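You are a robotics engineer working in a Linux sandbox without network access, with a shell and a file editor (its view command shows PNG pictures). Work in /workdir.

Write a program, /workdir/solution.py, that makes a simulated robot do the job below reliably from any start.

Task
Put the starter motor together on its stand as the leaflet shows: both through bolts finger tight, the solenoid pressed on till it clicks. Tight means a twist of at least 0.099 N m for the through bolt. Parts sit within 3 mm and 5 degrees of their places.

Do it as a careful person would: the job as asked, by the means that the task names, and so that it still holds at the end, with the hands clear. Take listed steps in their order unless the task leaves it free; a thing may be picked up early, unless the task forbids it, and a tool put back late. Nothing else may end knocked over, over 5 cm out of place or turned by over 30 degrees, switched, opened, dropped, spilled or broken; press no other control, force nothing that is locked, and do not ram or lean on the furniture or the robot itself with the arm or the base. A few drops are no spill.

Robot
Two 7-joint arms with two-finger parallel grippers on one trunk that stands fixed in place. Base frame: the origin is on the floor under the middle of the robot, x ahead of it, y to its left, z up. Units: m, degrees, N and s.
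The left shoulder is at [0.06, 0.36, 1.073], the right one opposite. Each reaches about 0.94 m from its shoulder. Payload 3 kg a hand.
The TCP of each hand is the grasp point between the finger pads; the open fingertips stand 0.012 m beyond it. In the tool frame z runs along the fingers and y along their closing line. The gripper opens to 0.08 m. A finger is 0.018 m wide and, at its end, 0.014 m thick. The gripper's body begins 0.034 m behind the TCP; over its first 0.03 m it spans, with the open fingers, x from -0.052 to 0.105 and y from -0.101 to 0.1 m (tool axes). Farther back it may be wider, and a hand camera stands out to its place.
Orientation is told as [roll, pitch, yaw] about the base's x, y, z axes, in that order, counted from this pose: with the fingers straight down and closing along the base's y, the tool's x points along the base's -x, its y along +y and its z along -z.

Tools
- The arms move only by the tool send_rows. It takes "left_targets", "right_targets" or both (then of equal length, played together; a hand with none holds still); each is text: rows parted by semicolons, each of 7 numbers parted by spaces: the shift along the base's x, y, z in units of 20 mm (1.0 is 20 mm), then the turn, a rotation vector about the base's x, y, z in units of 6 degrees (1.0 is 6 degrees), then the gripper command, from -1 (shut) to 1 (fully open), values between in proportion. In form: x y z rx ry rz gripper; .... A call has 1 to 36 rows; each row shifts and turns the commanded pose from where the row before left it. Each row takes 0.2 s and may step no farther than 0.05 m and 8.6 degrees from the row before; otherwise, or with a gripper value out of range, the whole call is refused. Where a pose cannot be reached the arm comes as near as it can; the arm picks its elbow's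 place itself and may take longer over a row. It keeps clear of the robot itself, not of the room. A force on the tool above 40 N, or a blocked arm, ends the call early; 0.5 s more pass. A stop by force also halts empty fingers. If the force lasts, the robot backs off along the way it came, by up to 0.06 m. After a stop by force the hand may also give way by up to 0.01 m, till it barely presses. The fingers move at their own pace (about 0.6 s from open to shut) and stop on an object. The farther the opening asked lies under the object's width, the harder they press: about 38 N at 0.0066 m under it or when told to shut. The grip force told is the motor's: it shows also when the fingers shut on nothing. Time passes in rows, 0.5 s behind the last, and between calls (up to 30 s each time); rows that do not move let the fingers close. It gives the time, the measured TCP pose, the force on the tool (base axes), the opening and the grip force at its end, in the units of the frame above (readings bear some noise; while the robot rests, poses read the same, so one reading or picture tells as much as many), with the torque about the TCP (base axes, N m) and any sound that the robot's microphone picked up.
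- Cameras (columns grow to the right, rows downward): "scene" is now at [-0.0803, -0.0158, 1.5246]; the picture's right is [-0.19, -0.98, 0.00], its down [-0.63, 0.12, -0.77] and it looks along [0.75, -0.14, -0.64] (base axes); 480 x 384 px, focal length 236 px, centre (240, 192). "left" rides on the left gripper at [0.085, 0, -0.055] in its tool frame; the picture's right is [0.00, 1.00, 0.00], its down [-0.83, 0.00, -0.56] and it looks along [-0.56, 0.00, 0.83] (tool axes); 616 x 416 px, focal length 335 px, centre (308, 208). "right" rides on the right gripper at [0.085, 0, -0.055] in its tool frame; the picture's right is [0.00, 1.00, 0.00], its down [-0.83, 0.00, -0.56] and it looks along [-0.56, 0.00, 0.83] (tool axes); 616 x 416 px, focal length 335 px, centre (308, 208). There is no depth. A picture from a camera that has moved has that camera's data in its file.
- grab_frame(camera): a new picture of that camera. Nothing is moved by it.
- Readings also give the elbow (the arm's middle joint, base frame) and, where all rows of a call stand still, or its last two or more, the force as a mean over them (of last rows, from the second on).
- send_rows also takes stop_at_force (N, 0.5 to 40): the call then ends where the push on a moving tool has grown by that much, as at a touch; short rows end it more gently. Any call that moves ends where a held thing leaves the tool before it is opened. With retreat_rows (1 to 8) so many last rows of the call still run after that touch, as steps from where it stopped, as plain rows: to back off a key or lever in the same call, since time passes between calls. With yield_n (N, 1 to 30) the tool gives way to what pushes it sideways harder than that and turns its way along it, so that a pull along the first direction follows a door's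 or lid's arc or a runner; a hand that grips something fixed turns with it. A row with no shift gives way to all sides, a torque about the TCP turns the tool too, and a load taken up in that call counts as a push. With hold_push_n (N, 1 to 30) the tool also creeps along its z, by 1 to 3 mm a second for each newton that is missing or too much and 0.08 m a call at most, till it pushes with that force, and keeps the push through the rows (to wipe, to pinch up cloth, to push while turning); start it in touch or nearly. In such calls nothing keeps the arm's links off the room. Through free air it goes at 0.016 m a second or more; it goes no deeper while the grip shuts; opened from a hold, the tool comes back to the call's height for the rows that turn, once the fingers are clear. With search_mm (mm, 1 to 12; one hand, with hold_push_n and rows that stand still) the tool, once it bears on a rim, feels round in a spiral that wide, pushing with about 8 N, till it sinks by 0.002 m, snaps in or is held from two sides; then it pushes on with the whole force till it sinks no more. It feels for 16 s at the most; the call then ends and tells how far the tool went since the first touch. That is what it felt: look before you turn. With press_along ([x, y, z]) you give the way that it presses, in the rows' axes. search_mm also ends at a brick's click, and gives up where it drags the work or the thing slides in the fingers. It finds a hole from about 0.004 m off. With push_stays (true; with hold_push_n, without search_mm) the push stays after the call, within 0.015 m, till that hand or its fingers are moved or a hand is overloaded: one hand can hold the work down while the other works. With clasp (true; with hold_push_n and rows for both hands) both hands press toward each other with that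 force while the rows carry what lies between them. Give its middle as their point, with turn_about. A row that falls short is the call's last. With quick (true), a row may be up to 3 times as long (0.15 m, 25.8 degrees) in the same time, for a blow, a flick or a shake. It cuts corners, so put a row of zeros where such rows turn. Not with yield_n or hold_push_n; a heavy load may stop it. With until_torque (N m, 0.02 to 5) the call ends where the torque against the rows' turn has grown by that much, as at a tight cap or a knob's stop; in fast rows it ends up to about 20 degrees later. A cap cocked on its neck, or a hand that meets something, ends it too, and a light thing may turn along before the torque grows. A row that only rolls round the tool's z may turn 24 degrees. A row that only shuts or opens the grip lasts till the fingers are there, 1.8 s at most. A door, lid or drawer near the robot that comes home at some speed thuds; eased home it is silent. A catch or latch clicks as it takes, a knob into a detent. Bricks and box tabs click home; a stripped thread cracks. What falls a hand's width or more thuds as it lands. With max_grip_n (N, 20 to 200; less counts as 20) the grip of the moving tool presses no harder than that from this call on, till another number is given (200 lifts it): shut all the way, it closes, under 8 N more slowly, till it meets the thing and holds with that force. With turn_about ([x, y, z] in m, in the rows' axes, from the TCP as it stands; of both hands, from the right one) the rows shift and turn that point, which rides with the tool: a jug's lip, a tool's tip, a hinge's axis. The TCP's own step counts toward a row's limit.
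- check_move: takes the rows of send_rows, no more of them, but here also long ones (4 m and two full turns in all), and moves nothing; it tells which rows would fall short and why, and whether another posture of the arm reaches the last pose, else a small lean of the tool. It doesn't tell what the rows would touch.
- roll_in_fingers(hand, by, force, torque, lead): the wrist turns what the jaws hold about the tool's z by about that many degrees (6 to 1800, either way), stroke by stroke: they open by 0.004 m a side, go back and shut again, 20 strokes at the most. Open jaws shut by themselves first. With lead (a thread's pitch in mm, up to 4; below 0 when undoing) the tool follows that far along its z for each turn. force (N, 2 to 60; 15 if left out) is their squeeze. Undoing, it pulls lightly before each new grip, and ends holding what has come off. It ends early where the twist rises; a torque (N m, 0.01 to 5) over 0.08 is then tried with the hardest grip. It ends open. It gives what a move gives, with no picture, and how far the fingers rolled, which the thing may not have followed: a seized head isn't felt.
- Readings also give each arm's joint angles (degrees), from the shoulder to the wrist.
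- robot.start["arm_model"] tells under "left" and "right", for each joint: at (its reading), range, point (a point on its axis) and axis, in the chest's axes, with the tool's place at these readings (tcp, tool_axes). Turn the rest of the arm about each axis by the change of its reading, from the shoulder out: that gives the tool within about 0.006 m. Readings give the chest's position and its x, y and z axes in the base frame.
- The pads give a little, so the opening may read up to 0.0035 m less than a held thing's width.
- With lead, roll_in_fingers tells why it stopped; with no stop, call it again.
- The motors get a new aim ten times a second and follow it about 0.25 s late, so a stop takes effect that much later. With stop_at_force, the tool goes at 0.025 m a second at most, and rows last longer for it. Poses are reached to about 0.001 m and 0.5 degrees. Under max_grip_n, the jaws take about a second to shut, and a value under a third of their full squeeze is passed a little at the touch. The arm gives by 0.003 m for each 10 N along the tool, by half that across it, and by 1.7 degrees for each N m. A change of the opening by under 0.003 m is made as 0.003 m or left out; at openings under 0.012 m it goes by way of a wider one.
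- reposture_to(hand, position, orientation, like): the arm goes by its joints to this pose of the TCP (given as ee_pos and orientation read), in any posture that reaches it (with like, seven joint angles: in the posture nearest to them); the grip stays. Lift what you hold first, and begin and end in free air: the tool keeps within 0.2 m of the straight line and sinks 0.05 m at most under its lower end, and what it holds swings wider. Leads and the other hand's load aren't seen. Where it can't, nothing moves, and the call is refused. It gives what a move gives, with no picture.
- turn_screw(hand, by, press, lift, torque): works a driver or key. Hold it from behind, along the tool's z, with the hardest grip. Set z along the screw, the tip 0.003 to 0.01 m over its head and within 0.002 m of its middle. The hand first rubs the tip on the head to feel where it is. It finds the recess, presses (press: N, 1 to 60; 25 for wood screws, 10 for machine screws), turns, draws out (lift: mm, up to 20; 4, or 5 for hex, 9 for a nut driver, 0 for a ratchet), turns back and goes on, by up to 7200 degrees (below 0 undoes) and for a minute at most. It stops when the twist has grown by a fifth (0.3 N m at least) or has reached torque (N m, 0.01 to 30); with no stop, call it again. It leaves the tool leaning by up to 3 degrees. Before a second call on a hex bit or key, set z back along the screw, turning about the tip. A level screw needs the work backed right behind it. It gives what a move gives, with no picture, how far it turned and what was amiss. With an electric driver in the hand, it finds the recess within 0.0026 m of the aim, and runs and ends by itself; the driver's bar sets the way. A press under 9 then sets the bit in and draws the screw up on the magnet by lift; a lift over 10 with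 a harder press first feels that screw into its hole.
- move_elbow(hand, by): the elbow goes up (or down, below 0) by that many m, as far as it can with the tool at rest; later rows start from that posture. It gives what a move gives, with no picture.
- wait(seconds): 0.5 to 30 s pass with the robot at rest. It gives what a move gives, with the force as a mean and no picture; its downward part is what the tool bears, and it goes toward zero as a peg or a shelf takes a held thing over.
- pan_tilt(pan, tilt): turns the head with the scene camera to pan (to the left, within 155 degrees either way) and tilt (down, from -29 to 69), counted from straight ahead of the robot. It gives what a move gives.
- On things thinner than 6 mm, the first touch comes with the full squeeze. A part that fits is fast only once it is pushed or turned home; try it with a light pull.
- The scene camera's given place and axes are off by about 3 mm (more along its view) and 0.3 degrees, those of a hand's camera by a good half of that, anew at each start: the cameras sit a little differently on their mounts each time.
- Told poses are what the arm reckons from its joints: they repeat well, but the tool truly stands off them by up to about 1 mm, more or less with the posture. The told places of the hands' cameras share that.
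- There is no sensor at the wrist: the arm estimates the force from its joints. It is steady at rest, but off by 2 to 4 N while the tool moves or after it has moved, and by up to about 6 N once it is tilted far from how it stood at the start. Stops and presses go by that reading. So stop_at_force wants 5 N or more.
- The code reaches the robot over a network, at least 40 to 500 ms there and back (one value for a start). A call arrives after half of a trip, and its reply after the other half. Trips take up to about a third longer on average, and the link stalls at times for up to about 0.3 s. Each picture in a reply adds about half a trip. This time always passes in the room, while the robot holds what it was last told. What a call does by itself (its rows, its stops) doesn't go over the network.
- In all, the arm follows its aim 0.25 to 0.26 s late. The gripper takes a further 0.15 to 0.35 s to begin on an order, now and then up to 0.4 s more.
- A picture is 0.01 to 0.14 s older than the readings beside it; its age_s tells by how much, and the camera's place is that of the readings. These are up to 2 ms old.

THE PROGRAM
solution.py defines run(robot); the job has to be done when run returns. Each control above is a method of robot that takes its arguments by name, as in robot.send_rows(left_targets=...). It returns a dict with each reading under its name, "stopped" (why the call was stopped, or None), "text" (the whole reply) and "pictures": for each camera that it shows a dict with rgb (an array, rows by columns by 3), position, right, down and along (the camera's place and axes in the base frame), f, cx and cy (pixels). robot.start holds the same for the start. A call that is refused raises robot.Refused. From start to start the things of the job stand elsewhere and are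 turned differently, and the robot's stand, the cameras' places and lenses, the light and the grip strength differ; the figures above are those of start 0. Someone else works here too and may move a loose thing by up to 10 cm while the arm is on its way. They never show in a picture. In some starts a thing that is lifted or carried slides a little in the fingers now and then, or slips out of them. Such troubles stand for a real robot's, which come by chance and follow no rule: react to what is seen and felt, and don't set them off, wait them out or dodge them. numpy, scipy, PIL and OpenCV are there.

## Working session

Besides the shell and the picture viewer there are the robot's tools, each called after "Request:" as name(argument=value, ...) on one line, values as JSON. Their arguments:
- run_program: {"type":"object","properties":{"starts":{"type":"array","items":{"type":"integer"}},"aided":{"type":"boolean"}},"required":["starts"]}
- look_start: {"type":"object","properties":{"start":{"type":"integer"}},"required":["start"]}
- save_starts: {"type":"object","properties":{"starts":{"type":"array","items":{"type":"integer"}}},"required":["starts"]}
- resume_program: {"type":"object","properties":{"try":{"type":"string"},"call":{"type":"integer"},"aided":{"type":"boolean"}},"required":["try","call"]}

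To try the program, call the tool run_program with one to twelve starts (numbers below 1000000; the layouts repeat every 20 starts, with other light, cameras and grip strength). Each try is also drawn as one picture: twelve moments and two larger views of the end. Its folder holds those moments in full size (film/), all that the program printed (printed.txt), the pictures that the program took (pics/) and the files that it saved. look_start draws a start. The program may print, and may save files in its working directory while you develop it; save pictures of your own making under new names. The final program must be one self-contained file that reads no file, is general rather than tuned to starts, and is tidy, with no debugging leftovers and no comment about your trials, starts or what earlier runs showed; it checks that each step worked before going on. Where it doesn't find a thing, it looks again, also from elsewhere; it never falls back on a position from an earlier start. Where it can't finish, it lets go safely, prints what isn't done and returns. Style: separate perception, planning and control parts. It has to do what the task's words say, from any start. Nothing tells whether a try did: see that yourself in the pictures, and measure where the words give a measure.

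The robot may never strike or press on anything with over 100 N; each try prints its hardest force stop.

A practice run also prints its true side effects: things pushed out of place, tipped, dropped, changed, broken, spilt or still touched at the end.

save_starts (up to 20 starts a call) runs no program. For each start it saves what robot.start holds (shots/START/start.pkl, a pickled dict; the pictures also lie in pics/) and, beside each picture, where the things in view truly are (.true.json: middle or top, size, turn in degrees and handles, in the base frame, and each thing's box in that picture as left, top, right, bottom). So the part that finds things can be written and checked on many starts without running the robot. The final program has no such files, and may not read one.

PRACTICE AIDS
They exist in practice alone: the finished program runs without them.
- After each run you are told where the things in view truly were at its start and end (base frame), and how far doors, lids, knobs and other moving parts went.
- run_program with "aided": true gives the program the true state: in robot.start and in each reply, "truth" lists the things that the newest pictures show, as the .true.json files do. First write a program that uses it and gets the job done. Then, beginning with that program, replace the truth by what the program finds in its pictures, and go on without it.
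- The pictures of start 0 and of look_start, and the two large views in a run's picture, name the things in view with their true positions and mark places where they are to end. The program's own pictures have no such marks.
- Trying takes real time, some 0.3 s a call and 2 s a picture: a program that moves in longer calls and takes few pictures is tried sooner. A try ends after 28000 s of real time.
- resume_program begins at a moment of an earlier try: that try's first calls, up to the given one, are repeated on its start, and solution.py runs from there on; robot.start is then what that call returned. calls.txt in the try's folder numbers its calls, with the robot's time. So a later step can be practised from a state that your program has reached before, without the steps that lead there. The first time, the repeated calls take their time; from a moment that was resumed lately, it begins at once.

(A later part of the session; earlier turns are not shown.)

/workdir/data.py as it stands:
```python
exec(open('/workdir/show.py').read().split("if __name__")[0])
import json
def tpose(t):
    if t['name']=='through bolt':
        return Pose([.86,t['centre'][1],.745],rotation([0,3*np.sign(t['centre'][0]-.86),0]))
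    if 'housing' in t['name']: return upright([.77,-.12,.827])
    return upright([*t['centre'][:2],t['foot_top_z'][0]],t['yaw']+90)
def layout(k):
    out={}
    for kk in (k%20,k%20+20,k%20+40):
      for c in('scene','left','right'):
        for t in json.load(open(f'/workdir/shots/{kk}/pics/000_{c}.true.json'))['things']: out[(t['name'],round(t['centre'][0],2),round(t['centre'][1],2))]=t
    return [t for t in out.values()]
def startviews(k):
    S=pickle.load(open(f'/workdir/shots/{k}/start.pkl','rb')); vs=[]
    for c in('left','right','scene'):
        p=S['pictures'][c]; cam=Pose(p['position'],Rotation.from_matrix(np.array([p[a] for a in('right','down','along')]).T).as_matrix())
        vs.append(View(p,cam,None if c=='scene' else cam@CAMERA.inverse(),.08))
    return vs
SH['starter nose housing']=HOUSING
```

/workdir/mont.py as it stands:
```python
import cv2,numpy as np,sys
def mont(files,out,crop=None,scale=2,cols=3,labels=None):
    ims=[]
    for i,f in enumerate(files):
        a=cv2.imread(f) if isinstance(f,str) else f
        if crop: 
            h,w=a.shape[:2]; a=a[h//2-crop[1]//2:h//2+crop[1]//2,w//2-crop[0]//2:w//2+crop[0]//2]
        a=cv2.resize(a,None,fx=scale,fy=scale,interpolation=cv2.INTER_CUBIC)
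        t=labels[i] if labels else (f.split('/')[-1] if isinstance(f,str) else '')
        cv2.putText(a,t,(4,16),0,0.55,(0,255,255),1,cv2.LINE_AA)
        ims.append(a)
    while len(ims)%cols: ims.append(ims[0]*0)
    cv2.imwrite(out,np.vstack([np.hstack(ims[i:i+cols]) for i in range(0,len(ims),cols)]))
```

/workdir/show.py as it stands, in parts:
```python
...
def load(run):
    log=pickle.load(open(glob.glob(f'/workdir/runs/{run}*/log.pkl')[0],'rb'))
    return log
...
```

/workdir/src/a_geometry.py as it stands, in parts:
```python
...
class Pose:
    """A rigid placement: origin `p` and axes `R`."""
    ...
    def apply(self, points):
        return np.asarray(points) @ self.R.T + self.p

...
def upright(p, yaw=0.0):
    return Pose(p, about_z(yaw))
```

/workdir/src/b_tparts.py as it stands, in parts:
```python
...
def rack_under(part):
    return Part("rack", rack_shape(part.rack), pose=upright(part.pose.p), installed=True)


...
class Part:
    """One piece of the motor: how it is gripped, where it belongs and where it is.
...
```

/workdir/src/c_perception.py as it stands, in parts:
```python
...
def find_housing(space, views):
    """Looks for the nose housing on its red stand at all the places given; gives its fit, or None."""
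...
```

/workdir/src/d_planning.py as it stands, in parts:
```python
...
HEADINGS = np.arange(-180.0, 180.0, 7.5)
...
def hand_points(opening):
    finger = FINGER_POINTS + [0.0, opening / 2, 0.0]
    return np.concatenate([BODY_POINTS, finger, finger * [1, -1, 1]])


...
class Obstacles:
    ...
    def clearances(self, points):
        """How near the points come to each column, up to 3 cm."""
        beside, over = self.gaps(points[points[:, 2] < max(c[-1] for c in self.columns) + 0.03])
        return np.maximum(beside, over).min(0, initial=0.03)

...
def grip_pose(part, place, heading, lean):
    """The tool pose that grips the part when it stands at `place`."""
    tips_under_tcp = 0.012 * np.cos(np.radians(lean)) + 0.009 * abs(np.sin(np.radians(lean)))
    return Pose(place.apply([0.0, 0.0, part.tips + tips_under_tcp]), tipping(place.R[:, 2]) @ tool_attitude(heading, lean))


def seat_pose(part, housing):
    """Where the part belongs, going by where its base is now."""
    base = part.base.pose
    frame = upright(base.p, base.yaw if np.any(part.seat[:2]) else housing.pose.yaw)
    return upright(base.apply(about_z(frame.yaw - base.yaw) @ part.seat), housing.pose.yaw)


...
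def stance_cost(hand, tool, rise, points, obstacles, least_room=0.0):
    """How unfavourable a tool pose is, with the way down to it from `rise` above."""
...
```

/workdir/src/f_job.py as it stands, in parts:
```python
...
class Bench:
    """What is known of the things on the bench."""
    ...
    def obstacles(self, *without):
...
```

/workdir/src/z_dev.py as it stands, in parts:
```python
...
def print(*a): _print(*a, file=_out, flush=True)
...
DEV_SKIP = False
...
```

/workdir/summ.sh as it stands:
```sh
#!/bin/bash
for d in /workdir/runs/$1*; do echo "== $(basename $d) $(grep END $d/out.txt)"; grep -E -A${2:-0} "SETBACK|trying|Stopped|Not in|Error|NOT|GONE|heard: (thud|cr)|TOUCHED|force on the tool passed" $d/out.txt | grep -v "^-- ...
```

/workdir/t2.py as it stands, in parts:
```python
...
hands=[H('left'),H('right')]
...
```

Request:
run_program(starts=[3,5,6,7,8,9,10,11,12,13,14,15], aided=true)

```text
start 3: the program ran to its end; ended at 632 s after 289 calls; force stops 0; side effects: none; picture: runs/018_start3/film.png
truly, at the start (base frame, m): pinion drive middle [0.66, 0.031, 0.763], turned -83.0 degrees; ring gear middle [0.621, 0.163, 0.752], turned -79.0 degrees; planet carrier middle [0.86, 0.06, 0.79], turned -90.0 degrees; planet gear middle [0.658, -0.167, 0.746], turned -66.0 degrees; planet gear middle [0.714, -0.229, 0.746], turned -88.0 degrees; planet gear middle [0.576, -0.075, 0.746], turned -103.0 degrees; gear cover middle [0.727, 0.133, 0.749], turned -72.0 degrees; armature middle [0.86, 0.14, 0.798], turned -90.0 degrees; field yoke middle [0.732, -0.309, 0.774], turned -90.0 degrees; brush holder middle [0.76, 0.03, 0.748], turned -96.0 degrees; end cover middle [0.686, -0.412, 0.755], turned -67.0 degrees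; solenoid plunger middle [0.86, -0.305, 0.77], turned -90.0 degrees; through bolt middle [0.857, -0.36, 0.812], turned -90.0 degrees; through bolt middle [0.863, -0.415, 0.812], turned -90.0 degrees; solenoid middle [0.649, -0.311, 0.777], turned -76.0 degrees; starter nose housing middle [0.77, -0.142, 0.79], turned -90.0 degrees
truly, at the end (base frame, m): ring gear middle [0.77, -0.12, 0.838], turned -101.0 degrees; planet carrier middle [0.77, -0.12, 0.804], turned -88.0 degrees; planet gear middle [0.785, -0.12, 0.842], turned -90.0 degrees; planet gear middle [0.714, -0.229, 0.746], turned -88.0 degrees; planet gear middle [0.763, -0.107, 0.842], turned -103.0 degrees; gear cover middle [0.727, 0.133, 0.749], turned -72.0 degrees; armature middle [0.86, 0.14, 0.798], turned -90.0 degrees; field yoke middle [0.754, -0.525, 0.774], turned -113.0 degrees; brush holder middle [0.76, 0.03, 0.748], turned -96.0 degrees; end cover middle [0.686, -0.412, 0.755], turned -67.0 degrees; solenoid plunger middle [0.86, -0.305, 0.77], turned -90.0 degrees; through bolt middle [0.857, -0.36, 0.812], turned -90.0 degrees; through bolt middle [0.863, -0.415, 0.812], turned -90.0 degrees; solenoid middle [0.611, -0.525, 0.777], turned -90.0 degrees

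start 5: the program ran to its end; ended at 623 s after 319 calls; force stops 0; side effects: none; picture: runs/018_start5/film.png
truly, at the start (base frame, m): pinion drive middle [0.643, 0.029, 0.763], turned -75.0 degrees; ring gear middle [0.616, 0.116, 0.752], turned -105.0 degrees; planet carrier middle [0.86, 0.06, 0.79], turned -90.0 degrees; planet gear middle [0.596, -0.063, 0.746], turned -80.0 degrees; planet gear middle [0.637, -0.072, 0.746], turned -62.0 degrees; planet gear middle [0.64, -0.274, 0.746], turned -116.0 degrees; gear cover middle [0.761, 0.188, 0.749], turned -87.0 degrees; armature middle [0.86, 0.14, 0.798], turned -90.0 degrees; field yoke middle [0.718, -0.283, 0.774], turned -73.0 degrees; brush holder middle [0.781, 0.031, 0.748], turned -71.0 degrees; end cover middle [0.642, -0.418, 0.755], turned -86.0 degrees; solenoid plunger middle [0.86, -0.305, 0.77], turned -90.0 degrees; through bolt middle [0.857, -0.36, 0.812], turned -90.0 degrees; through bolt middle [0.863, -0.415, 0.812], turned -90.0 degrees; solenoid middle [0.605, -0.332, 0.777], turned -59.0 degrees; starter nose housing middle [0.77, -0.142, 0.79], turned -90.0 degrees
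truly, at the end (base frame, m): ring gear middle [0.769, -0.121, 0.838], turned -127.0 degrees; gear cover middle [0.769, -0.121, 0.856], turned -109.0 degrees; armature middle [0.769, -0.121, 0.889], turned -112.0 degrees; field yoke middle [0.769, -0.121, 0.887], turned -88.0 degrees; brush holder middle [0.769, -0.121, 0.925], turned -92.0 degrees; end cover middle [0.769, -0.122, 0.939], turned -87.0 degrees; through bolt middle [0.728, -0.123, 0.896], turned -83.0 degrees; through bolt middle [0.811, -0.12, 0.896], turned -82.0 degrees; solenoid middle [0.77, -0.178, 0.863], turned -89.0 degrees

start 6: the program ran to its end; ended at 756 s after 410 calls; force stops 0; side effects: none; picture: runs/018_start6/film.png
truly, at the start (base frame, m): pinion drive middle [0.593, 0.008, 0.763], turned -69.0 degrees; ring gear middle [0.661, 0.189, 0.752], turned -57.0 degrees; planet carrier middle [0.86, 0.06, 0.79], turned -90.0 degrees; planet gear middle [0.573, -0.155, 0.746], turned -66.0 degrees; planet gear middle [0.6, -0.231, 0.746], turned -90.0 degrees; planet gear middle [0.589, -0.081, 0.746], turned -97.0 degrees; gear cover middle [0.778, 0.179, 0.749], turned -108.0 degrees; armature middle [0.86, 0.14, 0.798], turned -90.0 degrees; field yoke middle [0.718, -0.276, 0.774], turned -104.0 degrees; brush holder middle [0.742, 0.071, 0.748], turned -103.0 degrees; end cover middle [0.754, -0.386, 0.755], turned -67.0 degrees; solenoid plunger middle [0.86, -0.305, 0.77], turned -90.0 degrees; through bolt middle [0.857, -0.36, 0.812], turned -90.0 degrees; through bolt middle [0.863, -0.415, 0.812], turned -90.0 degrees; solenoid middle [0.631, -0.347, 0.777], turned -115.0 degrees; starter nose housing middle [0.77, -0.142, 0.79], turned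 -90.0 degrees
truly, at the end (base frame, m): ring gear middle [0.771, -0.119, 0.838], turned -56.0 degrees; gear cover middle [0.77, -0.119, 0.856], turned -145.0 degrees; armature middle [0.77, -0.119, 0.889], turned -112.0 degrees; field yoke middle [0.769, -0.119, 0.887], turned -126.0 degrees; brush holder middle [0.77, -0.119, 0.925], turned -88.0 degrees; end cover middle [0.77, -0.12, 0.939], turned -89.0 degrees; solenoid plunger middle [0.86, -0.305, 0.77], turned -90.0 degrees; through bolt middle [0.729, -0.12, 0.896], turned -83.0 degrees; through bolt middle [0.811, -0.12, 0.896], turned -75.0 degrees; solenoid middle [0.598, -0.308, 0.777], turned -90.0 degrees

start 7: the program did not end by itself; ended at 17 s after 8 calls; force stops 0; side effects: none; picture: runs/018_start7/film.png
truly, at the start (base frame, m): pinion drive middle [0.658, -0.001, 0.763], turned -93.0 degrees; ring gear middle [0.608, 0.111, 0.752], turned -111.0 degrees; planet carrier middle [0.86, 0.06, 0.79], turned -90.0 degrees; planet gear middle [0.664, -0.083, 0.746], turned -53.0 degrees; planet gear middle [0.623, -0.093, 0.746], turned -104.0 degrees; planet gear middle [0.602, -0.129, 0.746], turned -116.0 degrees; gear cover middle [0.748, 0.172, 0.749], turned -105.0 degrees; armature middle [0.86, 0.14, 0.798], turned -90.0 degrees; field yoke middle [0.729, -0.278, 0.774], turned -68.0 degrees; brush holder middle [0.748, 0.008, 0.748], turned -123.0 degrees; end cover middle [0.735, -0.439, 0.755], turned -99.0 degrees; solenoid plunger middle [0.86, -0.305, 0.77], turned -90.0 degrees; through bolt middle [0.857, -0.36, 0.812], turned -90.0 degrees; through bolt middle [0.863, -0.415, 0.812], turned -90.0 degrees; solenoid middle [0.624, -0.296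, 0.777], turned -118.0 degrees; starter nose housing middle [0.77, -0.142, 0.79], turned -90.0 degrees
truly, at the end (base frame, m): pinion drive middle [0.658, -0.001, 0.763], turned -93.0 degrees; ring gear middle [0.608, 0.111, 0.752], turned -111.0 degrees; planet carrier middle [0.86, 0.06, 0.79], turned -90.0 degrees; planet gear middle [0.664, -0.083, 0.746], turned -53.0 degrees; planet gear middle [0.623, -0.093, 0.746], turned -104.0 degrees; planet gear middle [0.602, -0.129, 0.746], turned -116.0 degrees; gear cover middle [0.748, 0.172, 0.749], turned -105.0 degrees; armature middle [0.86, 0.14, 0.798], turned -90.0 degrees; field yoke middle [0.729, -0.278, 0.774], turned -68.0 degrees; brush holder middle [0.748, 0.008, 0.748], turned -123.0 degrees; end cover middle [0.735, -0.439, 0.755], turned -99.0 degrees; solenoid plunger middle [0.86, -0.305, 0.77], turned -90.0 degrees; through bolt middle [0.857, -0.36, 0.812], turned -90.0 degrees; through bolt middle [0.863, -0.415, 0.812], turned -90.0 degrees; solenoid middle [0.624, -0.296, 0.777], turned -118.0 degrees; starter nose housing middle [0.77, -0.142, 0.79], turned -90.0 degrees

start 8: the program ran to its end; ended at 676 s after 358 calls; force stops 0; side effects: none; picture: runs/018_start8/film.png
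truly, at the start (base frame, m): pinion drive middle [0.668, -0.032, 0.763], turned -99.0 degrees; ring gear middle [0.634, 0.151, 0.752], turned -62.0 degrees; planet carrier middle [0.86, 0.06, 0.79], turned -90.0 degrees; planet gear middle [0.576, -0.129, 0.746], turned -79.0 degrees; planet gear middle [0.609, -0.076, 0.746], turned -116.0 degrees; planet gear middle [0.617, -0.144, 0.746], turned -78.0 degrees; gear cover middle [0.725, 0.194, 0.749], turned -87.0 degrees; armature middle [0.86, 0.14, 0.798], turned -90.0 degrees; field yoke middle [0.703, -0.275, 0.774], turned -92.0 degrees; brush holder middle [0.772, 0.075, 0.748], turned -61.0 degrees; end cover middle [0.739, -0.445, 0.755], turned -85.0 degrees; solenoid plunger middle [0.86, -0.305, 0.77], turned -90.0 degrees; through bolt middle [0.857, -0.36, 0.812], turned -90.0 degrees; through bolt middle [0.863, -0.415, 0.812], turned -90.0 degrees; solenoid middle [0.6, -0.255, 0.777], turned -84.0 degrees; starter nose housing middle [0.77, -0.142, 0.79], turned -90.0 degrees
truly, at the end (base frame, m): ring gear middle [0.77, -0.121, 0.838], turned -90.0 degrees; gear cover middle [0.77, -0.121, 0.856], turned -101.0 degrees; field yoke middle [0.77, -0.121, 0.887], turned -106.0 degrees; brush holder middle [0.771, -0.122, 0.925], turned -92.0 degrees; end cover middle [0.77, -0.121, 0.939], turned -90.0 degrees; solenoid plunger middle [0.77, -0.178, 0.835], turned -30.0 degrees; through bolt middle [0.729, -0.121, 0.896], turned -89.0 degrees; solenoid middle [0.606, -0.234, 0.762], turned -91.0 degrees

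start 9: the program ran to its end; ended at 425 s after 168 calls; force stops 0; side effects: none; picture: runs/018_start9/film.png
truly, at the start (base frame, m): pinion drive middle [0.672, 0.03, 0.763], turned -101.0 degrees; ring gear middle [0.629, 0.125, 0.752], turned -83.0 degrees; planet carrier middle [0.86, 0.06, 0.79], turned -90.0 degrees; planet gear middle [0.684, -0.1, 0.746], turned -113.0 degrees; planet gear middle [0.589, -0.216, 0.746], turned -74.0 degrees; planet gear middle [0.611, -0.059, 0.746], turned -83.0 degrees; gear cover middle [0.72, 0.163, 0.749], turned -75.0 degrees; armature middle [0.86, 0.14, 0.798], turned -90.0 degrees; field yoke middle [0.758, -0.259, 0.774], turned -85.0 degrees; brush holder middle [0.772, 0.039, 0.748], turned -104.0 degrees; end cover middle [0.711, -0.434, 0.755], turned -85.0 degrees; solenoid plunger middle [0.86, -0.305, 0.77], turned -90.0 degrees; through bolt middle [0.857, -0.36, 0.812], turned -90.0 degrees; through bolt middle [0.863, -0.415, 0.812], turned -90.0 degrees; solenoid middle [0.624, -0.319, 0.777], turned -57.0 degrees; starter nose housing middle [0.77, -0.142, 0.79], turned -90.0 degrees
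truly, at the end (base frame, m): ring gear middle [0.771, -0.12, 0.838], turned -106.0 degrees; planet carrier middle [0.86, 0.06, 0.79], turned -90.0 degrees; planet gear middle [0.684, -0.1, 0.746], turned -113.0 degrees; planet gear middle [0.589, -0.216, 0.746], turned -74.0 degrees; planet gear middle [0.611, -0.059, 0.746], turned -83.0 degrees; gear cover middle [0.72, 0.163, 0.749], turned -75.0 degrees; armature middle [0.86, 0.14, 0.798], turned -90.0 degrees; field yoke middle [0.758, -0.259, 0.774], turned -85.0 degrees; brush holder middle [0.772, 0.039, 0.748], turned -104.0 degrees; end cover middle [0.711, -0.434, 0.755], turned -85.0 degrees; solenoid plunger middle [0.86, -0.305, 0.77], turned -90.0 degrees; through bolt middle [0.857, -0.36, 0.812], turned -90.0 degrees; through bolt middle [0.863, -0.415, 0.812], turned -90.0 degrees; solenoid middle [0.624, -0.319, 0.777], turned -57.0 degrees

start 10: the program ran to its end; ended at 830 s after 424 calls; force stops 0; side effects: none; picture: runs/018_start10/film.png
truly, at the start (base frame, m): pinion drive middle [0.577, 0.05, 0.763], turned -79.0 degrees; ring gear middle [0.672, 0.032, 0.752], turned -87.0 degrees; planet carrier middle [0.86, 0.06, 0.79], turned -90.0 degrees; planet gear middle [0.679, -0.17, 0.746], turned -71.0 degrees; planet gear middle [0.653, -0.043, 0.746], turned -110.0 degrees; planet gear middle [0.628, -0.22, 0.746], turned -113.0 degrees; gear cover middle [0.769, 0.143, 0.749], turned -107.0 degrees; armature middle [0.86, 0.14, 0.798], turned -90.0 degrees; field yoke middle [0.781, -0.271, 0.774], turned -61.0 degrees; brush holder middle [0.786, 0.021, 0.748], turned -70.0 degrees; end cover middle [0.638, -0.398, 0.755], turned -56.0 degrees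; solenoid plunger middle [0.86, -0.305, 0.77], turned -90.0 degrees; through bolt middle [0.857, -0.36, 0.812], turned -90.0 degrees; through bolt middle [0.863, -0.415, 0.812], turned -90.0 degrees; solenoid middle [0.67, -0.272, 0.777], turned -101.0 degrees; starter nose housing middle [0.77, -0.142, 0.79], turned -90.0 degrees
truly, at the end (base frame, m): ring gear middle [0.771, -0.12, 0.838], turned -124.0 degrees; gear cover middle [0.771, -0.12, 0.856], turned -122.0 degrees; armature middle [0.771, -0.119, 0.889], turned -112.0 degrees; field yoke middle [0.771, -0.119, 0.887], turned -1.0 degrees; brush holder middle [0.771, -0.119, 0.925], turned -95.0 degrees; end cover middle [0.77, -0.12, 0.939], turned -89.0 degrees; through bolt middle [0.729, -0.12, 0.896], turned -82.0 degrees; through bolt middle [0.811, -0.12, 0.896], turned -68.0 degrees; solenoid middle [0.771, -0.178, 0.863], turned -91.0 degrees

start 11: the program ran to its end; ended at 657 s after 312 calls; force stops 0; side effects: none; picture: runs/018_start11/film.png
truly, at the start (base frame, m): pinion drive middle [0.649, 0.053, 0.763], turned -92.0 degrees; ring gear middle [0.62, 0.131, 0.752], turned -122.0 degrees; planet carrier middle [0.86, 0.06, 0.79], turned -90.0 degrees; planet gear middle [0.616, -0.05, 0.746], turned -76.0 degrees; planet gear middle [0.677, -0.162, 0.746], turned -99.0 degrees; planet gear middle [0.653, -0.118, 0.746], turned -101.0 degrees; gear cover middle [0.766, 0.189, 0.749], turned -104.0 degrees; armature middle [0.86, 0.14, 0.798], turned -90.0 degrees; field yoke middle [0.746, -0.282, 0.774], turned -65.0 degrees; brush holder middle [0.731, 0.011, 0.748], turned -59.0 degrees; end cover middle [0.616, -0.378, 0.755], turned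 -121.0 degrees; solenoid plunger middle [0.86, -0.305, 0.77], turned -90.0 degrees; through bolt middle [0.857, -0.36, 0.812], turned -90.0 degrees; through bolt middle [0.863, -0.415, 0.812], turned -90.0 degrees; solenoid middle [0.632, -0.239, 0.777], turned -117.0 degrees; starter nose housing middle [0.77, -0.142, 0.79], turned -90.0 degrees
truly, at the end (base frame, m): ring gear middle [0.77, -0.121, 0.838], turned -144.0 degrees; gear cover middle [0.77, -0.122, 0.856], turned -126.0 degrees; armature middle [0.771, -0.122, 0.889], turned -113.0 degrees; field yoke middle [0.771, -0.122, 0.887], turned -43.0 degrees; brush holder middle [0.771, -0.122, 0.925], turned -88.0 degrees; end cover middle [0.77, -0.121, 0.939], turned -90.0 degrees; solenoid plunger middle [0.769, -0.179, 0.835], turned -22.0 degrees; through bolt middle [0.729, -0.12, 0.896], turned -90.0 degrees; through bolt middle [0.811, -0.121, 0.896], turned -75.0 degrees; solenoid middle [0.769, -0.179, 0.863], turned -90.0 degrees

start 12: the program ran to its end; ended at 961 s after 400 calls; force stops 0; side effects: none; picture: runs/018_start12/film.png
truly, at the start (base frame, m): pinion drive middle [0.571, -0.088, 0.763], turned -101.0 degrees; ring gear middle [0.601, 0.174, 0.752], turned -89.0 degrees; planet carrier middle [0.86, 0.06, 0.79], turned -90.0 degrees; planet gear middle [0.624, -0.061, 0.746], turned -81.0 degrees; planet gear middle [0.663, -0.198, 0.746], turned -54.0 degrees; planet gear middle [0.668, -0.072, 0.746], turned -121.0 degrees; gear cover middle [0.633, 0.043, 0.749], turned -75.0 degrees; armature middle [0.86, 0.14, 0.798], turned -90.0 degrees; field yoke middle [0.772, -0.267, 0.774], turned -94.0 degrees; brush holder middle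 [0.737, 0.028, 0.748], turned -101.0 degrees; end cover middle [0.651, -0.363, 0.755], turned -72.0 degrees; solenoid plunger middle [0.86, -0.305, 0.77], turned -90.0 degrees; through bolt middle [0.857, -0.36, 0.812], turned -90.0 degrees; through bolt middle [0.863, -0.415, 0.812], turned -90.0 degrees; solenoid middle [0.621, -0.267, 0.777], turned -125.0 degrees
truly, at the end (base frame, m):

start 13: the program ran to its end; ended at 461 s after 238 calls; force stops 0; side effects: none; picture: runs/018_start13/film.png
truly, at the start (base frame, m): pinion drive middle [0.667, 0.026, 0.763], turned -101.0 degrees; ring gear middle [0.591, 0.083, 0.752], turned -80.0 degrees; planet carrier middle [0.86, 0.06, 0.79], turned -90.0 degrees; planet gear middle [0.684, -0.061, 0.746], turned -116.0 degrees; planet gear middle [0.573, -0.165, 0.746], turned -66.0 degrees; planet gear middle [0.652, -0.212, 0.746], turned -129.0 degrees; gear cover middle [0.763, 0.192, 0.749], turned -97.0 degrees; armature middle [0.86, 0.14, 0.798], turned -90.0 degrees; field yoke middle [0.731, -0.279, 0.774], turned -109.0 degrees; brush holder middle [0.76, 0.024, 0.748], turned -114.0 degrees; end cover middle [0.745, -0.418, 0.755], turned -87.0 degrees; solenoid plunger middle [0.86, -0.305, 0.77], turned -90.0 degrees; through bolt middle [0.857, -0.36, 0.812], turned -90.0 degrees; through bolt middle [0.863, -0.415, 0.812], turned -90.0 degrees; solenoid middle [0.602, -0.265, 0.777], turned -85.0 degrees; starter nose housing middle [0.77, -0.142, 0.79], turned -90.0 degrees
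truly, at the end (base frame, m): ring gear middle [0.771, -0.119, 0.838], turned -102.0 degrees; gear cover middle [0.771, -0.119, 0.856], turned -127.0 degrees; armature middle [0.772, -0.119, 0.889], turned -113.0 degrees; field yoke middle [0.758, -0.357, 0.77], turned 50.0 degrees; brush holder middle [0.76, 0.024, 0.748], turned -114.0 degrees; end cover middle [0.743, -0.42, 0.755], turned -87.0 degrees; solenoid plunger middle [0.86, -0.305, 0.77], turned -90.0 degrees; through bolt middle [0.857, -0.36, 0.812], turned -90.0 degrees; through bolt middle [0.863, -0.415, 0.812], turned -90.0 degrees; solenoid middle [0.599, -0.404, 0.777], turned -90.0 degrees

start 14: the program ran to its end; ended at 573 s after 310 calls; force stops 0; side effects: none; picture: runs/018_start14/film.png
truly, at the start (base frame, m): pinion drive middle [0.589, 0.053, 0.763], turned -70.0 degrees; ring gear middle [0.594, 0.155, 0.752], turned -70.0 degrees; planet carrier middle [0.86, 0.06, 0.79], turned -90.0 degrees; planet gear middle [0.665, -0.158, 0.746], turned -119.0 degrees; planet gear middle [0.579, -0.111, 0.746], turned -88.0 degrees; planet gear middle [0.657, -0.09, 0.746], turned -112.0 degrees; gear cover middle [0.733, 0.18, 0.749], turned -66.0 degrees; armature middle [0.86, 0.14, 0.798], turned -90.0 degrees; field yoke middle [0.75, -0.312, 0.774], turned -77.0 degrees; brush holder middle [0.674, 0.026, 0.748], turned -61.0 degrees; end cover middle [0.701, -0.417, 0.755], turned -107.0 degrees; solenoid plunger middle [0.86, -0.305, 0.77], turned -90.0 degrees; through bolt middle [0.857, -0.36, 0.812], turned -90.0 degrees; through bolt middle [0.863, -0.415, 0.812], turned -90.0 degrees; solenoid middle [0.597, -0.278, 0.777], turned -114.0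 degrees; starter nose housing middle [0.77, -0.142, 0.79], turned -90.0 degrees
truly, at the end (base frame, m): ring gear middle [0.771, -0.12, 0.838], turned -99.0 degrees; gear cover middle [0.771, -0.121, 0.856], turned -87.0 degrees; armature middle [0.771, -0.121, 0.889], turned -113.0 degrees; field yoke middle [0.772, -0.121, 0.887], turned -62.0 degrees; brush holder middle [0.772, -0.121, 0.925], turned -92.0 degrees; end cover middle [0.77, -0.121, 0.939], turned -90.0 degrees; solenoid plunger middle [0.771, -0.178, 0.835], turned -22.0 degrees; through bolt middle [0.729, -0.12, 0.896], turned -90.0 degrees; through bolt middle [0.811, -0.12, 0.896], turned -74.0 degrees; solenoid middle [0.771, -0.178, 0.863], turned -97.0 degrees

start 15: the program did not end by itself; ended at 16 s after 8 calls; force stops 0; side effects: none; picture: runs/018_start15/film.png
truly, at the start (base frame, m): pinion drive middle [0.674, 0.026, 0.763], turned -104.0 degrees; ring gear middle [0.589, 0.136, 0.752], turned -79.0 degrees; planet carrier middle [0.86, 0.06, 0.79], turned -90.0 degrees; planet gear middle [0.603, -0.007, 0.746], turned -74.0 degrees; planet gear middle [0.635, -0.054, 0.746], turned -67.0 degrees; planet gear middle [0.671, -0.109, 0.746], turned -117.0 degrees; gear cover middle [0.741, 0.199, 0.749], turned -78.0 degrees; armature middle [0.86, 0.14, 0.798], turned -90.0 degrees; field yoke middle [0.739, -0.307, 0.774], turned -115.0 degrees; brush holder middle [0.766, 0.026, 0.748], turned -101.0 degrees; end cover middle [0.615, -0.384, 0.755], turned -59.0 degrees; solenoid plunger middle [0.86, -0.305, 0.77], turned -90.0 degrees; through bolt middle [0.857, -0.36, 0.812], turned -90.0 degrees; through bolt middle [0.863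, -0.415, 0.812], turned -90.0 degrees; solenoid middle [0.638, -0.26, 0.777], turned -107.0 degrees; starter nose housing middle [0.77, -0.142, 0.79], turned -90.0 degrees
truly, at the end (base frame, m): pinion drive middle [0.674, 0.026, 0.763], turned -104.0 degrees; ring gear middle [0.589, 0.136, 0.752], turned -79.0 degrees; planet carrier middle [0.86, 0.06, 0.79], turned -90.0 degrees; planet gear middle [0.603, -0.007, 0.746], turned -74.0 degrees; planet gear middle [0.635, -0.054, 0.746], turned -67.0 degrees; planet gear middle [0.671, -0.109, 0.746], turned -117.0 degrees; gear cover middle [0.741, 0.199, 0.749], turned -78.0 degrees; armature middle [0.86, 0.14, 0.798], turned -90.0 degrees; field yoke middle [0.739, -0.307, 0.774], turned -115.0 degrees; brush holder middle [0.766, 0.026, 0.748], turned -101.0 degrees; end cover middle [0.615, -0.384, 0.755], turned -59.0 degrees; solenoid plunger middle [0.86, -0.305, 0.77], turned -90.0 degrees; through bolt middle [0.857, -0.36, 0.812], turned -90.0 degrees; through bolt middle [0.863, -0.415, 0.812], turned -90.0 degrees; solenoid middle [0.638, -0.26, 0.777], turned -107.0 degrees; starter nose housing middle [0.77, -0.142, 0.79], turned -90.0 degrees
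```

```bash
cd /workdir; ./summ.sh 018 1
```

```text
== 018_start10 END real 1064 calls 424 views 130
pinion drive: something has been moved; trying again
SETBACK at call 45 [('left', array([ 500.3,  449.5, 1049.9]), 0.0799), ('right', array([577.5,  52.1, 843.6]), 0.0799)]
  TRUTH pinion drive [0.578, -0.036, 0.763] [0.74, 0.786] yaw -81.0 tilt 0
  fit 43 GONE end cover moved [-0.1  2.9 -0.6] [-0.   0.   3.2] sup 0.34/356 at [ 638.4 -395.   740.7] yaw 37.6
planet gear: something has been moved; trying again
SETBACK at call 131 [('left', array([ 627.3, -218.5,  814.6]), 0.0797), ('right', array([ 500.2, -450.1, 1050.4]), 0.0799)]
  TRUTH planet gear [0.679, -0.17, 0.746] [0.74, 0.753] yaw -71.0 tilt 0
== 018_start11 END real 871 calls 312 views 92
== 018_start12 END real 1012 calls 400 views 130
   TEXT ['heard: thud', 'stopped in row 7 (right hand): the held thing left the tool; the commanded pose is now the measured one']
brush holder: it slipped out of the fingers; trying again
SETBACK at call 220 [('left', array([ 500.7,  448.9, 1049.9]), 0.0801), ('right', array([747.2, -18.8, 926.3]), 0.0)]
  TRUTH brush holder [0.661, 0.16, 0.748] [0.74, 0.756] yaw -42.0 tilt 180
brush holder: something has been moved; trying again
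SETBACK at call 242 [('left', array([ 500. ,  449.7, 1049.9]), 0.0801), ('right', array([661. , 160.2, 811.2]), 0.0801)]
===== brush holder 572.1
brush holder: something has been moved; trying again
SETBACK at call 264 [('left', array([ 499.9,  450. , 1049.9]), 0.0801), ('right', array([661.7, 159.6, 812. ]), 0.0801)]
===== brush holder 627.2
brush holder: something has been moved; trying again
SETBACK at call 286 [('left', array([ 500.6,  449.7, 1050.1]), 0.0801), ('right', array([661. , 159.8, 811.8]), 0.0801)]
===== brush holder 682.5
brush holder: something has been moved; trying again
SETBACK at call 308 [('left', array([ 499.4,  450.5, 1049.7]), 0.0801), ('right', array([660.7, 160.2, 812. ]), 0.0801)]
===== brush holder 736.5
brush holder: something has been moved; trying again
SETBACK at call 330 [('left', array([ 500.1,  450.6, 1050.2]), 0.0801), ('right', array([661.6, 161.2, 811.4]), 0.0801)]
===== brush holder 791.0
brush holder: something has been moved; trying again
SETBACK at call 352 [('left', array([ 499.3,  449.6, 1049.9]), 0.0801), ('right', array([660.9, 159.7, 812.1]), 0.0801)]
===== brush holder 845.1
brush holder: something has been moved; trying again
SETBACK at call 374 [('left', array([ 499.9,  450.6, 1050.2]), 0.0801), ('right', array([661.5, 159.2, 811.6]), 0.0801)]
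===== brush holder 899.2
brush holder: something has been moved; trying again
SETBACK at call 396 [('left', array([ 500.1,  450.6, 1050.1]), 0.0801), ('right', array([661.5, 160.2, 811.2]), 0.0801)]
Stopped: the brush holder could not be put in.
Not in place: brush holder, end cover, through bolt, through bolt, solenoid plunger, solenoid
glide right [ 0.1  0.5 -0.7] [ 0.1  0.1 -0.1] 
== 018_start13 END real 608 calls 238 views 67
field yoke: it slipped out of the fingers; trying again
SETBACK at call 200 [('left', array([ 499.1,  450. , 1050.3]), 0.08), ('right', array([ 739.4, -240.9,  911.7]), 0.0)]
  TRUTH field yoke [0.769, -0.343, 0.77] [0.736, 0.804] yaw -130.0 tilt 90
Stopped: the field yoke was not found.
Not in place: field yoke, brush holder, end cover, through bolt, through bolt, solenoid plunger, solenoid
glide right [ 0.1 -0.2  0.1] [-0.  -0.   0.1] 
== 018_start14 END real 813 calls 310 views 92
== 018_start15 
== 018_start3 END real 724 calls 289 views 90
  fit 41 GONE brush holder moved [ 0.1  4.4 -0. ] [-0.  -0.   0.5] sup 0.23/209 at [760.4  34.3 739.8] yaw -3.1
planet gear: something has been moved; trying again
SETBACK at call 153 [('left', array([ 499.1,  450.7, 1049.6]), 0.0798), ('right', array([ 713.2, -228.2,  813.1]), 0.08)]
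  TRUTH planet gear [0.785, -0.12, 0.842] [0.836, 0.849] yaw -90.0 tilt 0
  fit 49 GONE brush holder moved [-1.  -3.2 -0. ] [ 0.  -0.  -0.6] sup 0.22/212 at [759.6  26.5 739.4] yaw -7.8
planet gear: something has been moved; trying again
SETBACK at call 175 [('left', array([ 500. ,  449.9, 1050.1]), 0.0798), ('right', array([ 712.2, -228.6,  813.7]), 0.08)]
  TRUTH planet gear [0.785, -0.12, 0.842] [0.836, 0.849] yaw -90.0 tilt 0
  fit 57 GONE brush holder moved [0.7 4.9 0. ] [0.  0.  1.2] sup 0.32/209 at [761.1  34.2 739.4] yaw -5.3
planet gear: something has been moved; trying again
SETBACK at call 197 [('left', array([ 500.5,  450.1, 1049.8]), 0.0798), ('right', array([ 713.3, -229.7,  813.2]), 0.08)]
  TRUTH planet gear [0.785, -0.12, 0.842] [0.836, 0.849] yaw -90.0 tilt 0
  fit 65 GONE brush holder moved [0.9 5.3 0.1] [0.  0.  0.7] sup 0.35/209 at [761.3  34.5 739.4] yaw -5.5
planet gear: something has been moved; trying again
SETBACK at call 219 [('left', array([ 500.9,  449.7, 1050.2]), 0.0798), ('right', array([ 712.7, -229.3,  813.1]), 0.08)]
  TRUTH planet gear [0.785, -0.12, 0.842] [0.836, 0.849] yaw -90.0 tilt 0
  fit 73 GONE brush holder moved [0.7 4.9 0.1] [0.  0.  0.9] sup 0.32/209 at [761.1  34.2 739.5] yaw -5.1
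planet gear: something has been moved; trying again
SETBACK at call 241 [('left', array([ 499.8,  450.4, 1049.9]), 0.0798), ('right', array([ 713. , -229.7,  813. ]), 0.08)]
  TRUTH planet gear [0.785, -0.12, 0.842] [0.836, 0.849] yaw -90.0 tilt 0
  fit 81 GONE brush holder moved [0.6 4.8 0.1] [-0.   0.   3.6] sup 0.35/208 at [761.4  34.1 739.5] yaw -2.8
planet gear: something has been moved; trying again
SETBACK at call 263 [('left', array([ 500. ,  449.7, 1050.2]), 0.0798), ('right', array([ 711.9, -230. ,  812.6]), 0.08)]
  TRUTH planet gear [0.785, -0.12, 0.842] [0.836, 0.849] yaw -90.0 tilt 0
  fit 89 GONE brush holder moved [0.8 4.6 0. ] [ 0.  -0.   0.3] sup 0.31/209 at [760.9  34.4 739.3] yaw -4.7
planet gear: something has been moved; trying again
SETBACK at call 285 [('left', array([ 500.2,  450.1, 1050.1]), 0.0798), ('right', array([ 713.3, -229.4,  813.2]), 0.08)]
  TRUTH planet gear [0.785, -0.12, 0.842] [0.836, 0.849] yaw -90.0 tilt 0
Stopped: the planet gear could not be put in.
Not in place: planet gear, gear cover, armature, field yoke, brush holder, end cover, through bolt, through bolt, solenoid plunger, solenoid
glide right [ 0.6 -0.1 -0.9] [-0.1  0.2 -0.1] 
== 018_start5 END real 871 calls 319 views 93
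== 018_start6 END real 978 calls 410 views 104
Stopped: the solenoid plunger could not be put in.
Not in place: solenoid plunger, solenoid
glide right [-0.  -0.3 -0.4] [ 0.  0. -0.] 
== 018_start7 
== 018_start8 END real 859 calls 358 views 105
through bolt: it slipped out of the fingers; trying again
SETBACK at call 257 [('left', array([ 500.3,  450.2, 1049.8]), 0.08), ('right', array([ 853.1, -359.2,  904.9]), 0.0)]
  TRUTH through bolt [0.86, -0.357, 0.813] [0.745, 0.88] yaw -90.0 tilt 2
solenoid: it slipped out of the fingers; trying again
SETBACK at call 320 [('left', array([ 500.5,  450.1, 1050. ]), 0.08), ('right', array([ 685.5, -214.5,  883.7]), 0.0016)]
  TRUTH solenoid [0.606, -0.234, 0.762] [0.737, 0.787] yaw -91.0 tilt 90
Stopped: the solenoid was not found.
Not in place: solenoid
glide right [ 0.2  0.5 -0.2] [-0.2 -0.1  0.1] 
== 018_start9 END real 509 calls 168 views 60
planet carrier: something has been moved; trying again
SETBACK at call 131 [('left', array([867.7,  83.7, 881.8]), 0.08), ('right', array([ 499.3, -449.9, 1049.8]), 0.08)]
  TRUTH planet carrier [0.86, 0.06, 0.79] [0.745, 0.836] yaw -90.0 tilt 0
Stopped: the planet carrier was not found.
Not in place: planet carrier, planet gear, planet gear, planet gear, gear cover, armature, field yoke, brush holder, end cover, through bolt, through bolt, solenoid plunger, solenoid
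glide right [ 0.1 -0.8 -0.2] [ 0.2 -0.1 -0. ] 
```

```bash
cd /workdir
cat runs/018_start7/printed.txt | tail -5; cat runs/018_start7/out.txt | tail -3; echo; grep -E "^plan|=====" runs/018_start6/out.txt | tail -12; echo; sed -n '/===== planet carrier/,$p' runs/018_start9/out.txt | grep -vE "^glide|slid" | cut -c1-150 | head; grep found runs/018_start9/out.txt | grep -E "carrier|armat"; sed -n '/===== solenoid [0-9]/,$p' runs/018_start14/out.txt | grep -vE "^glide" | cut -c1-150;  sed -n '/===== brush/,/===== end/p' runs/018_start10/out.txt | grep -vE "^glide" | cut -c1-150; sed -n '/===== end cover/,/===== thr/p' runs/018_start5/out.txt | grep -vE "^glide" | cut -c1-150
```

```text
glide left [-0.3 -0.1 -0.4] [ 0.1  0.3 -0. ] 
glide right [ 0.4 -0.3 -0.4] [-0.  -0.1 -0.1] 
glide right [ 0.2  0.4 -0.2] [ 0.   0.  -0.1] 

===== solenoid plunger 599.8
plan solenoid right 0.0 7.5 7 0 [ 598.  -308.7  740.6]
===== solenoid plunger 625.1
plan solenoid right 0.0 7.5 8 0 [ 598.  -308.7  740.6]
===== solenoid plunger 650.9
plan solenoid right 0.0 7.5 7 0 [ 598.  -308.7  740.6]
===== solenoid plunger 676.2
plan solenoid right 0.0 7.5 8 0 [ 598.  -308.7  740.6]
===== solenoid plunger 701.5
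plan solenoid right 0.0 7.5 8 0 [ 598.  -308.7  740.6]
===== solenoid plunger 726.8
plan solenoid right 0.0 7.5 7 0 [ 598.  -308.7  740.6]

===== planet carrier 282.8
  found planet carrier (array([866.9,  84. , 745.5]), 0, 0.54)
plan planet carrier left 30.0 -52.5 -31 84 None
  fit 46 hover planet carrier moved [-2.2 -3.7 -0.3] [ 0.3 -0.3 -2.1] sup 0.26/302 at [865.1  80.6 745.3] yaw -23.6
planet carrier: something has been moved; trying again
SETBACK at call 131 [('left', array([867.7,  83.7, 881.8]), 0.08), ('right', array([ 499.3, -449.9, 1049.8]), 0.08)]
  TRUTH planet carrier [0.86, 0.06, 0.79] [0.745, 0.836] yaw -90.0 tilt 0
===== planet carrier 344.0
  found planet carrier None
  found planet carrier None
  found armature (array([859.6, 139.6, 746.7]), 0, 0.56)
  found planet carrier None
  found planet carrier None
  found planet carrier None
  found planet carrier None
  found planet carrier (array([866.9,  84. , 745.5]), 0, 0.54)
  found planet carrier None
  found planet carrier None
Stopped: the planet carrier was not found.
===== solenoid 528.9
plan solenoid right 38.0 60.0 82 89 None
  fit 88 hover solenoid moved [ 0.6 -0.7 -1.4] [ 0.  -0.   5.4] sup 0.55/538 at [ 596.6 -278.4  739.4] yaw -17.3
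grip [ 0.1  0.2 -0.3] 0.0434 35.6 [ 1.1 -0.6 -0.1]
   slid? 0.56 0.62 [-0.   1.9 -0.5] [-1.5  0.1  1.2]
  fit 89 held solenoid moved [-0.3  0.9 -0.1] [-0.9  0.1  0.4] sup 0.62/508 at [ 770.2 -177.7  883. ] yaw 5.6
  fit 89 base nose housing moved [ 0.1  0.3 -0. ] [-0.   0.1  0. ] sup 0.71/547 at [ 770.4 -120.   827.4] yaw -0.1
   slid? 0.56 0.56 [-0. -0.  0.] [ 0. -0. -0.]
  fit 90 held solenoid moved [-0.1 -0.3  0. ] [ 0.1 -0.   0.7] sup 0.56/509 at [ 770.  -178.4  867. ] yaw 0.6
down True [0.6 0.4 0.3] [-0.8 -0.9 -3.2] 0.0434
  TRUTH solenoid [0.771, -0.178, 0.864] [0.827, 0.901] yaw -97.0 tilt 0
   TEXT ['heard: snap']
  fit 91 seated solenoid moved [ 0.  -0.2 -0.8] [-0.   0.2 -0.2] sup 0.53/547 at [ 770.1 -178.2  825.8] yaw -0.4
  TRUTH solenoid [0.771, -0.178, 0.863] [0.826, 0.9] yaw -97.0 tilt 0
The starter motor is assembled.
END real 813 calls 310 views 92
===== brush holder 584.7
plan brush holder left 30.0 -37.5 -57 120 None
  fit 92 hover brush holder moved [ 0.   1.  -2.1] [0.  0.  3.1] sup 0.71/616 at [786.4  22.4 739.2] yaw 22.4
grip [-0.2  0.8  0. ] 0.0452 28.9 [0.5 1.1 1.7]
   slid? 0.69 0.7 [-0.  0.  0.] [-0.  -0.   0.1]
  fit 93 held brush holder moved [0.5 0.1 0.5] [0.3 0.  1.3] sup 0.69/647 at [ 772.  -118.9  963.1] yaw 4.6
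  fit 93 base field yoke moved [ 0.4  0.9 -0.7] [-0. -0. -0.] sup 0.87/357 at [ 771.9 -118.5  852.4] yaw 60.0
   slid? 0.71 0.72 [-0.   0.1  0. ] [ 0.  -0.  -0.1]
  fit 94 held brush holder moved [ 0.1 -0.  -0. ] [0.  0.  1.4] sup 0.71/647 at [ 771.4 -118.2  946.8] yaw 1.6
down True [-0.1  0.1  0.4] [0.5 0.4 1.5] 0.0452
  TRUTH brush holder [0.771, -0.119, 0.926] [0.917, 0.934] yaw -95.0 tilt 0
  fit 95 seated brush holder moved [ 0.1  0.5 -0.1] [ 0.1  0.2 -2.7] sup 0.66/608 at [ 771.9 -118.   916.7] yaw -2.7
  TRUTH brush holder [0.771, -0.119, 0.925] [0.917, 0.933] yaw -95.0 tilt 0
SNAP at call 315 real 753
===== end cover 621.7
===== end cover 425.7
plan end cover right 0.0 -22.5 -24 26 None
  fit 63 hover end cover moved [ 0.3  0.9 -0.9] [-0.  0.  0.] sup 0.76/594 at [ 641.9 -417.8  739.3] yaw 3.9
grip [-0.6 -0.4 -0.4] 0.0208 44.4 [-1.9  1.9  0.8]
   slid? 0.64 0.65 [ 0. -0. -0.] [-0. -0.  0.]
  fit 64 held end cover moved [ 0.3 -0.8 -0.1] [0.1 0.  0. ] sup 0.64/564 at [ 769.  -122.1  968.7] yaw 2.3
  fit 64 base brush holder moved [-0.3  0.3 -0.7] [-0.1 -0.   0.3] sup 0.70/262 at [ 769.  -121.4  917.2] yaw -0.2
   slid? 0.67 0.68 [-0.  0.  0.] [-0.  0. -0.]
  fit 65 held end cover moved [-0.  -0.1 -0. ] [-0.1  0.1 -0. ] sup 0.67/563 at [ 768.6 -121.1  945.7] yaw 2.2
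down True [-0.4  0.2 -0.9] [-0.9  0.1  1.7] 0.0207
  TRUTH end cover [0.768, -0.121, 0.939] [0.924, 0.954] yaw -87.0 tilt 0
  fit 66 seated end cover moved [-0.2  0.4 -1. ] [-0.2 -0.1  0. ] sup 0.73/588 at [ 768.8 -121.   923.1] yaw 2.4
  TRUTH end cover [0.769, -0.121, 0.939] [0.924, 0.954] yaw -87.0 tilt 0
SNAP at call 235 real 636
===== through bolt 461.7
```

```bash
cd /workdir; grep "nose housing" runs/018_start5/out.txt | cut -c1-150; python3 show.py 018_start9 3,4,46 0.85 616; cp v/a.png v/b.png;  python3 show.py 018_start3 41 0.85 616; cp v/a.png v/c.png; python3 show.py 018_start14 90,91 0.85 616;  python3 -c "
import cv2,numpy as np
a,b,c=[cv2.imread(f'v/{n}.png') for n in 'abc']; cv2.imwrite('v/a.png',np.vstack([b,np.hstack([c,a])]))"
```

```text
  fit 11 base nose housing moved [ 1.4 -1.  -0.2] [-0.1  0.  -0.5] sup 0.55/1215 at [ 770.1 -120.8  826.8] yaw 2.2
  fit 18 base nose housing moved [-2.9 -0.1  0.5] [-0.2 -0.   0.2] sup 0.54/1102 at [ 767.3 -120.8  827.3] yaw 2.3
  fit 82 base nose housing moved [-0.1  0.1 -0.7] [0.1 0.  0. ] sup 0.60/792 at [ 767.2 -120.7  826.7] yaw 2.4
  fit 87 base nose housing moved [ 0.   0.2 -0.2] [-0. -0. -0.] sup 0.54/487 at [ 767.2 -120.5  826.5] yaw 2.4
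  fit 90 base nose housing moved [-0.2  0.   0.3] [-0.1  0.   0.4] sup 0.56/496 at [ 767.  -120.5  826.8] yaw 2.8
```

View /workdir/v/a.png

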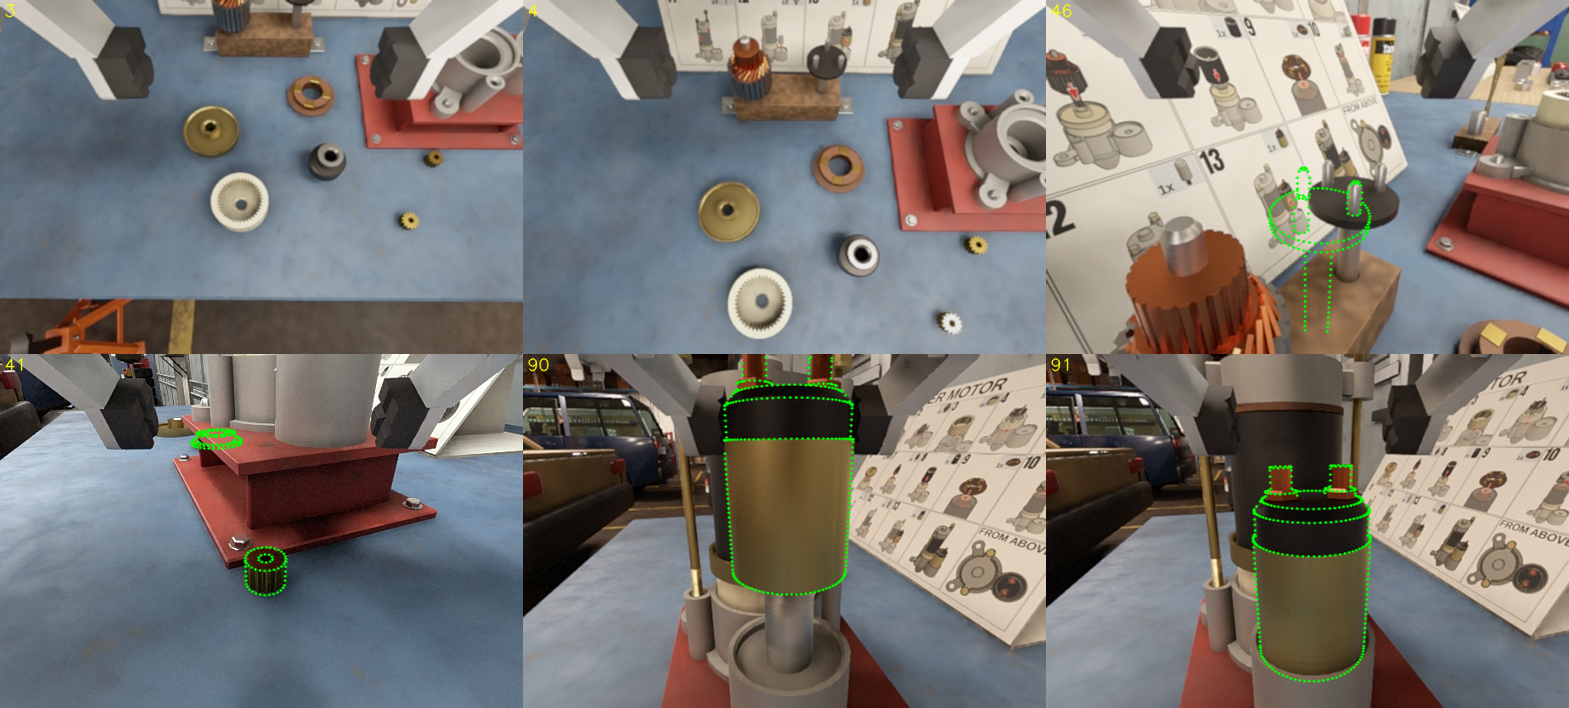

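```bash
cd /workdir; cat > t8.py <<'EOF'
exec(open('t2.py').read().split("if __name__")[0])
def bench_from(run,call=None):
    A=pickle.load(open(glob.glob(f'runs/{run}*/snaps.pkl')[0],'rb')); S=A[call or max(A)]; b=Bench()
    for p,(pose,inst,rack) in zip((b.housing,*b.parts),S['parts']): p.pose,p.installed,p.rack=pose and Pose(*pose),inst,rack
    b.racks=[rack_under(Part('',None,rack=h,pose=upright(p))) for p,h in S['racks']]; b.clear_table=S['clear']
    return b
if __name__=='__main__':
    b=bench_from('018_start6'); p=b.parts[-2]; print(p.pose.p,p.pose.tilt,[r.pose.p.round(3) for r in b.racks], b.housing.pose.p)
    O=b.obstacles(p); pts=hand_points(.034); rel=seat_pose(p,b.housing)
    for lean in (30,34,38,42,46):
        f=lambda pose:max((round(O.clearances(grip_pose(p,pose,h,lean).apply(pts)).min()*1e3,1),h) for h in HEADINGS if np.isfinite(stance_cost(hands[1],grip_pose(p,pose,h,lean),.04,pts,O,-1)))
        print(lean,f(p.pose),f(rel))
EOF
python3 t8.py; python3 - <<'EOF'
import sys; sys.path.insert(0,'/workdir')
from mont import mont
import cv2
ims=[cv2.imread(f'/workdir/shots/{k}/pics/000_scene.png') for k in range(20)]
import pickle
ims=[pickle.load(open(f'/workdir/shots/{k}/start.pkl','rb'))['pictures']['scene']['rgb'][90:250,110:370,::-1].copy() for k in range(20)]
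mont(ims,'/workdir/v/a.png',None,1.2,5,[str(k) for k in range(20)])
EOF
```

```text
[ 0.82468477 -0.10082147  0.74563841] 0.0 [array([0.861, 0.14 , 0.746]), array([0.863, 0.059, 0.746]), array([ 0.825, -0.101,  0.746]), array([ 0.86 , -0.416,  0.746]), array([ 0.861, -0.361,  0.745])] [ 0.7698019  -0.11994191  0.82744225]
30 (np.float64(-24.2), np.float64(-7.5)) (np.float64(0.8), np.float64(82.5))
34 (np.float64(-24.6), np.float64(-7.5)) (np.float64(4.6), np.float64(82.5))
38 (np.float64(-24.8), np.float64(45.0)) (np.float64(8.6), np.float64(82.5))
42 (np.float64(-24.8), np.float64(-7.5)) (np.float64(10.9), np.float64(97.5))
46 (np.float64(-25.0), np.float64(-7.5)) (np.float64(10.9), np.float64(97.5))
```

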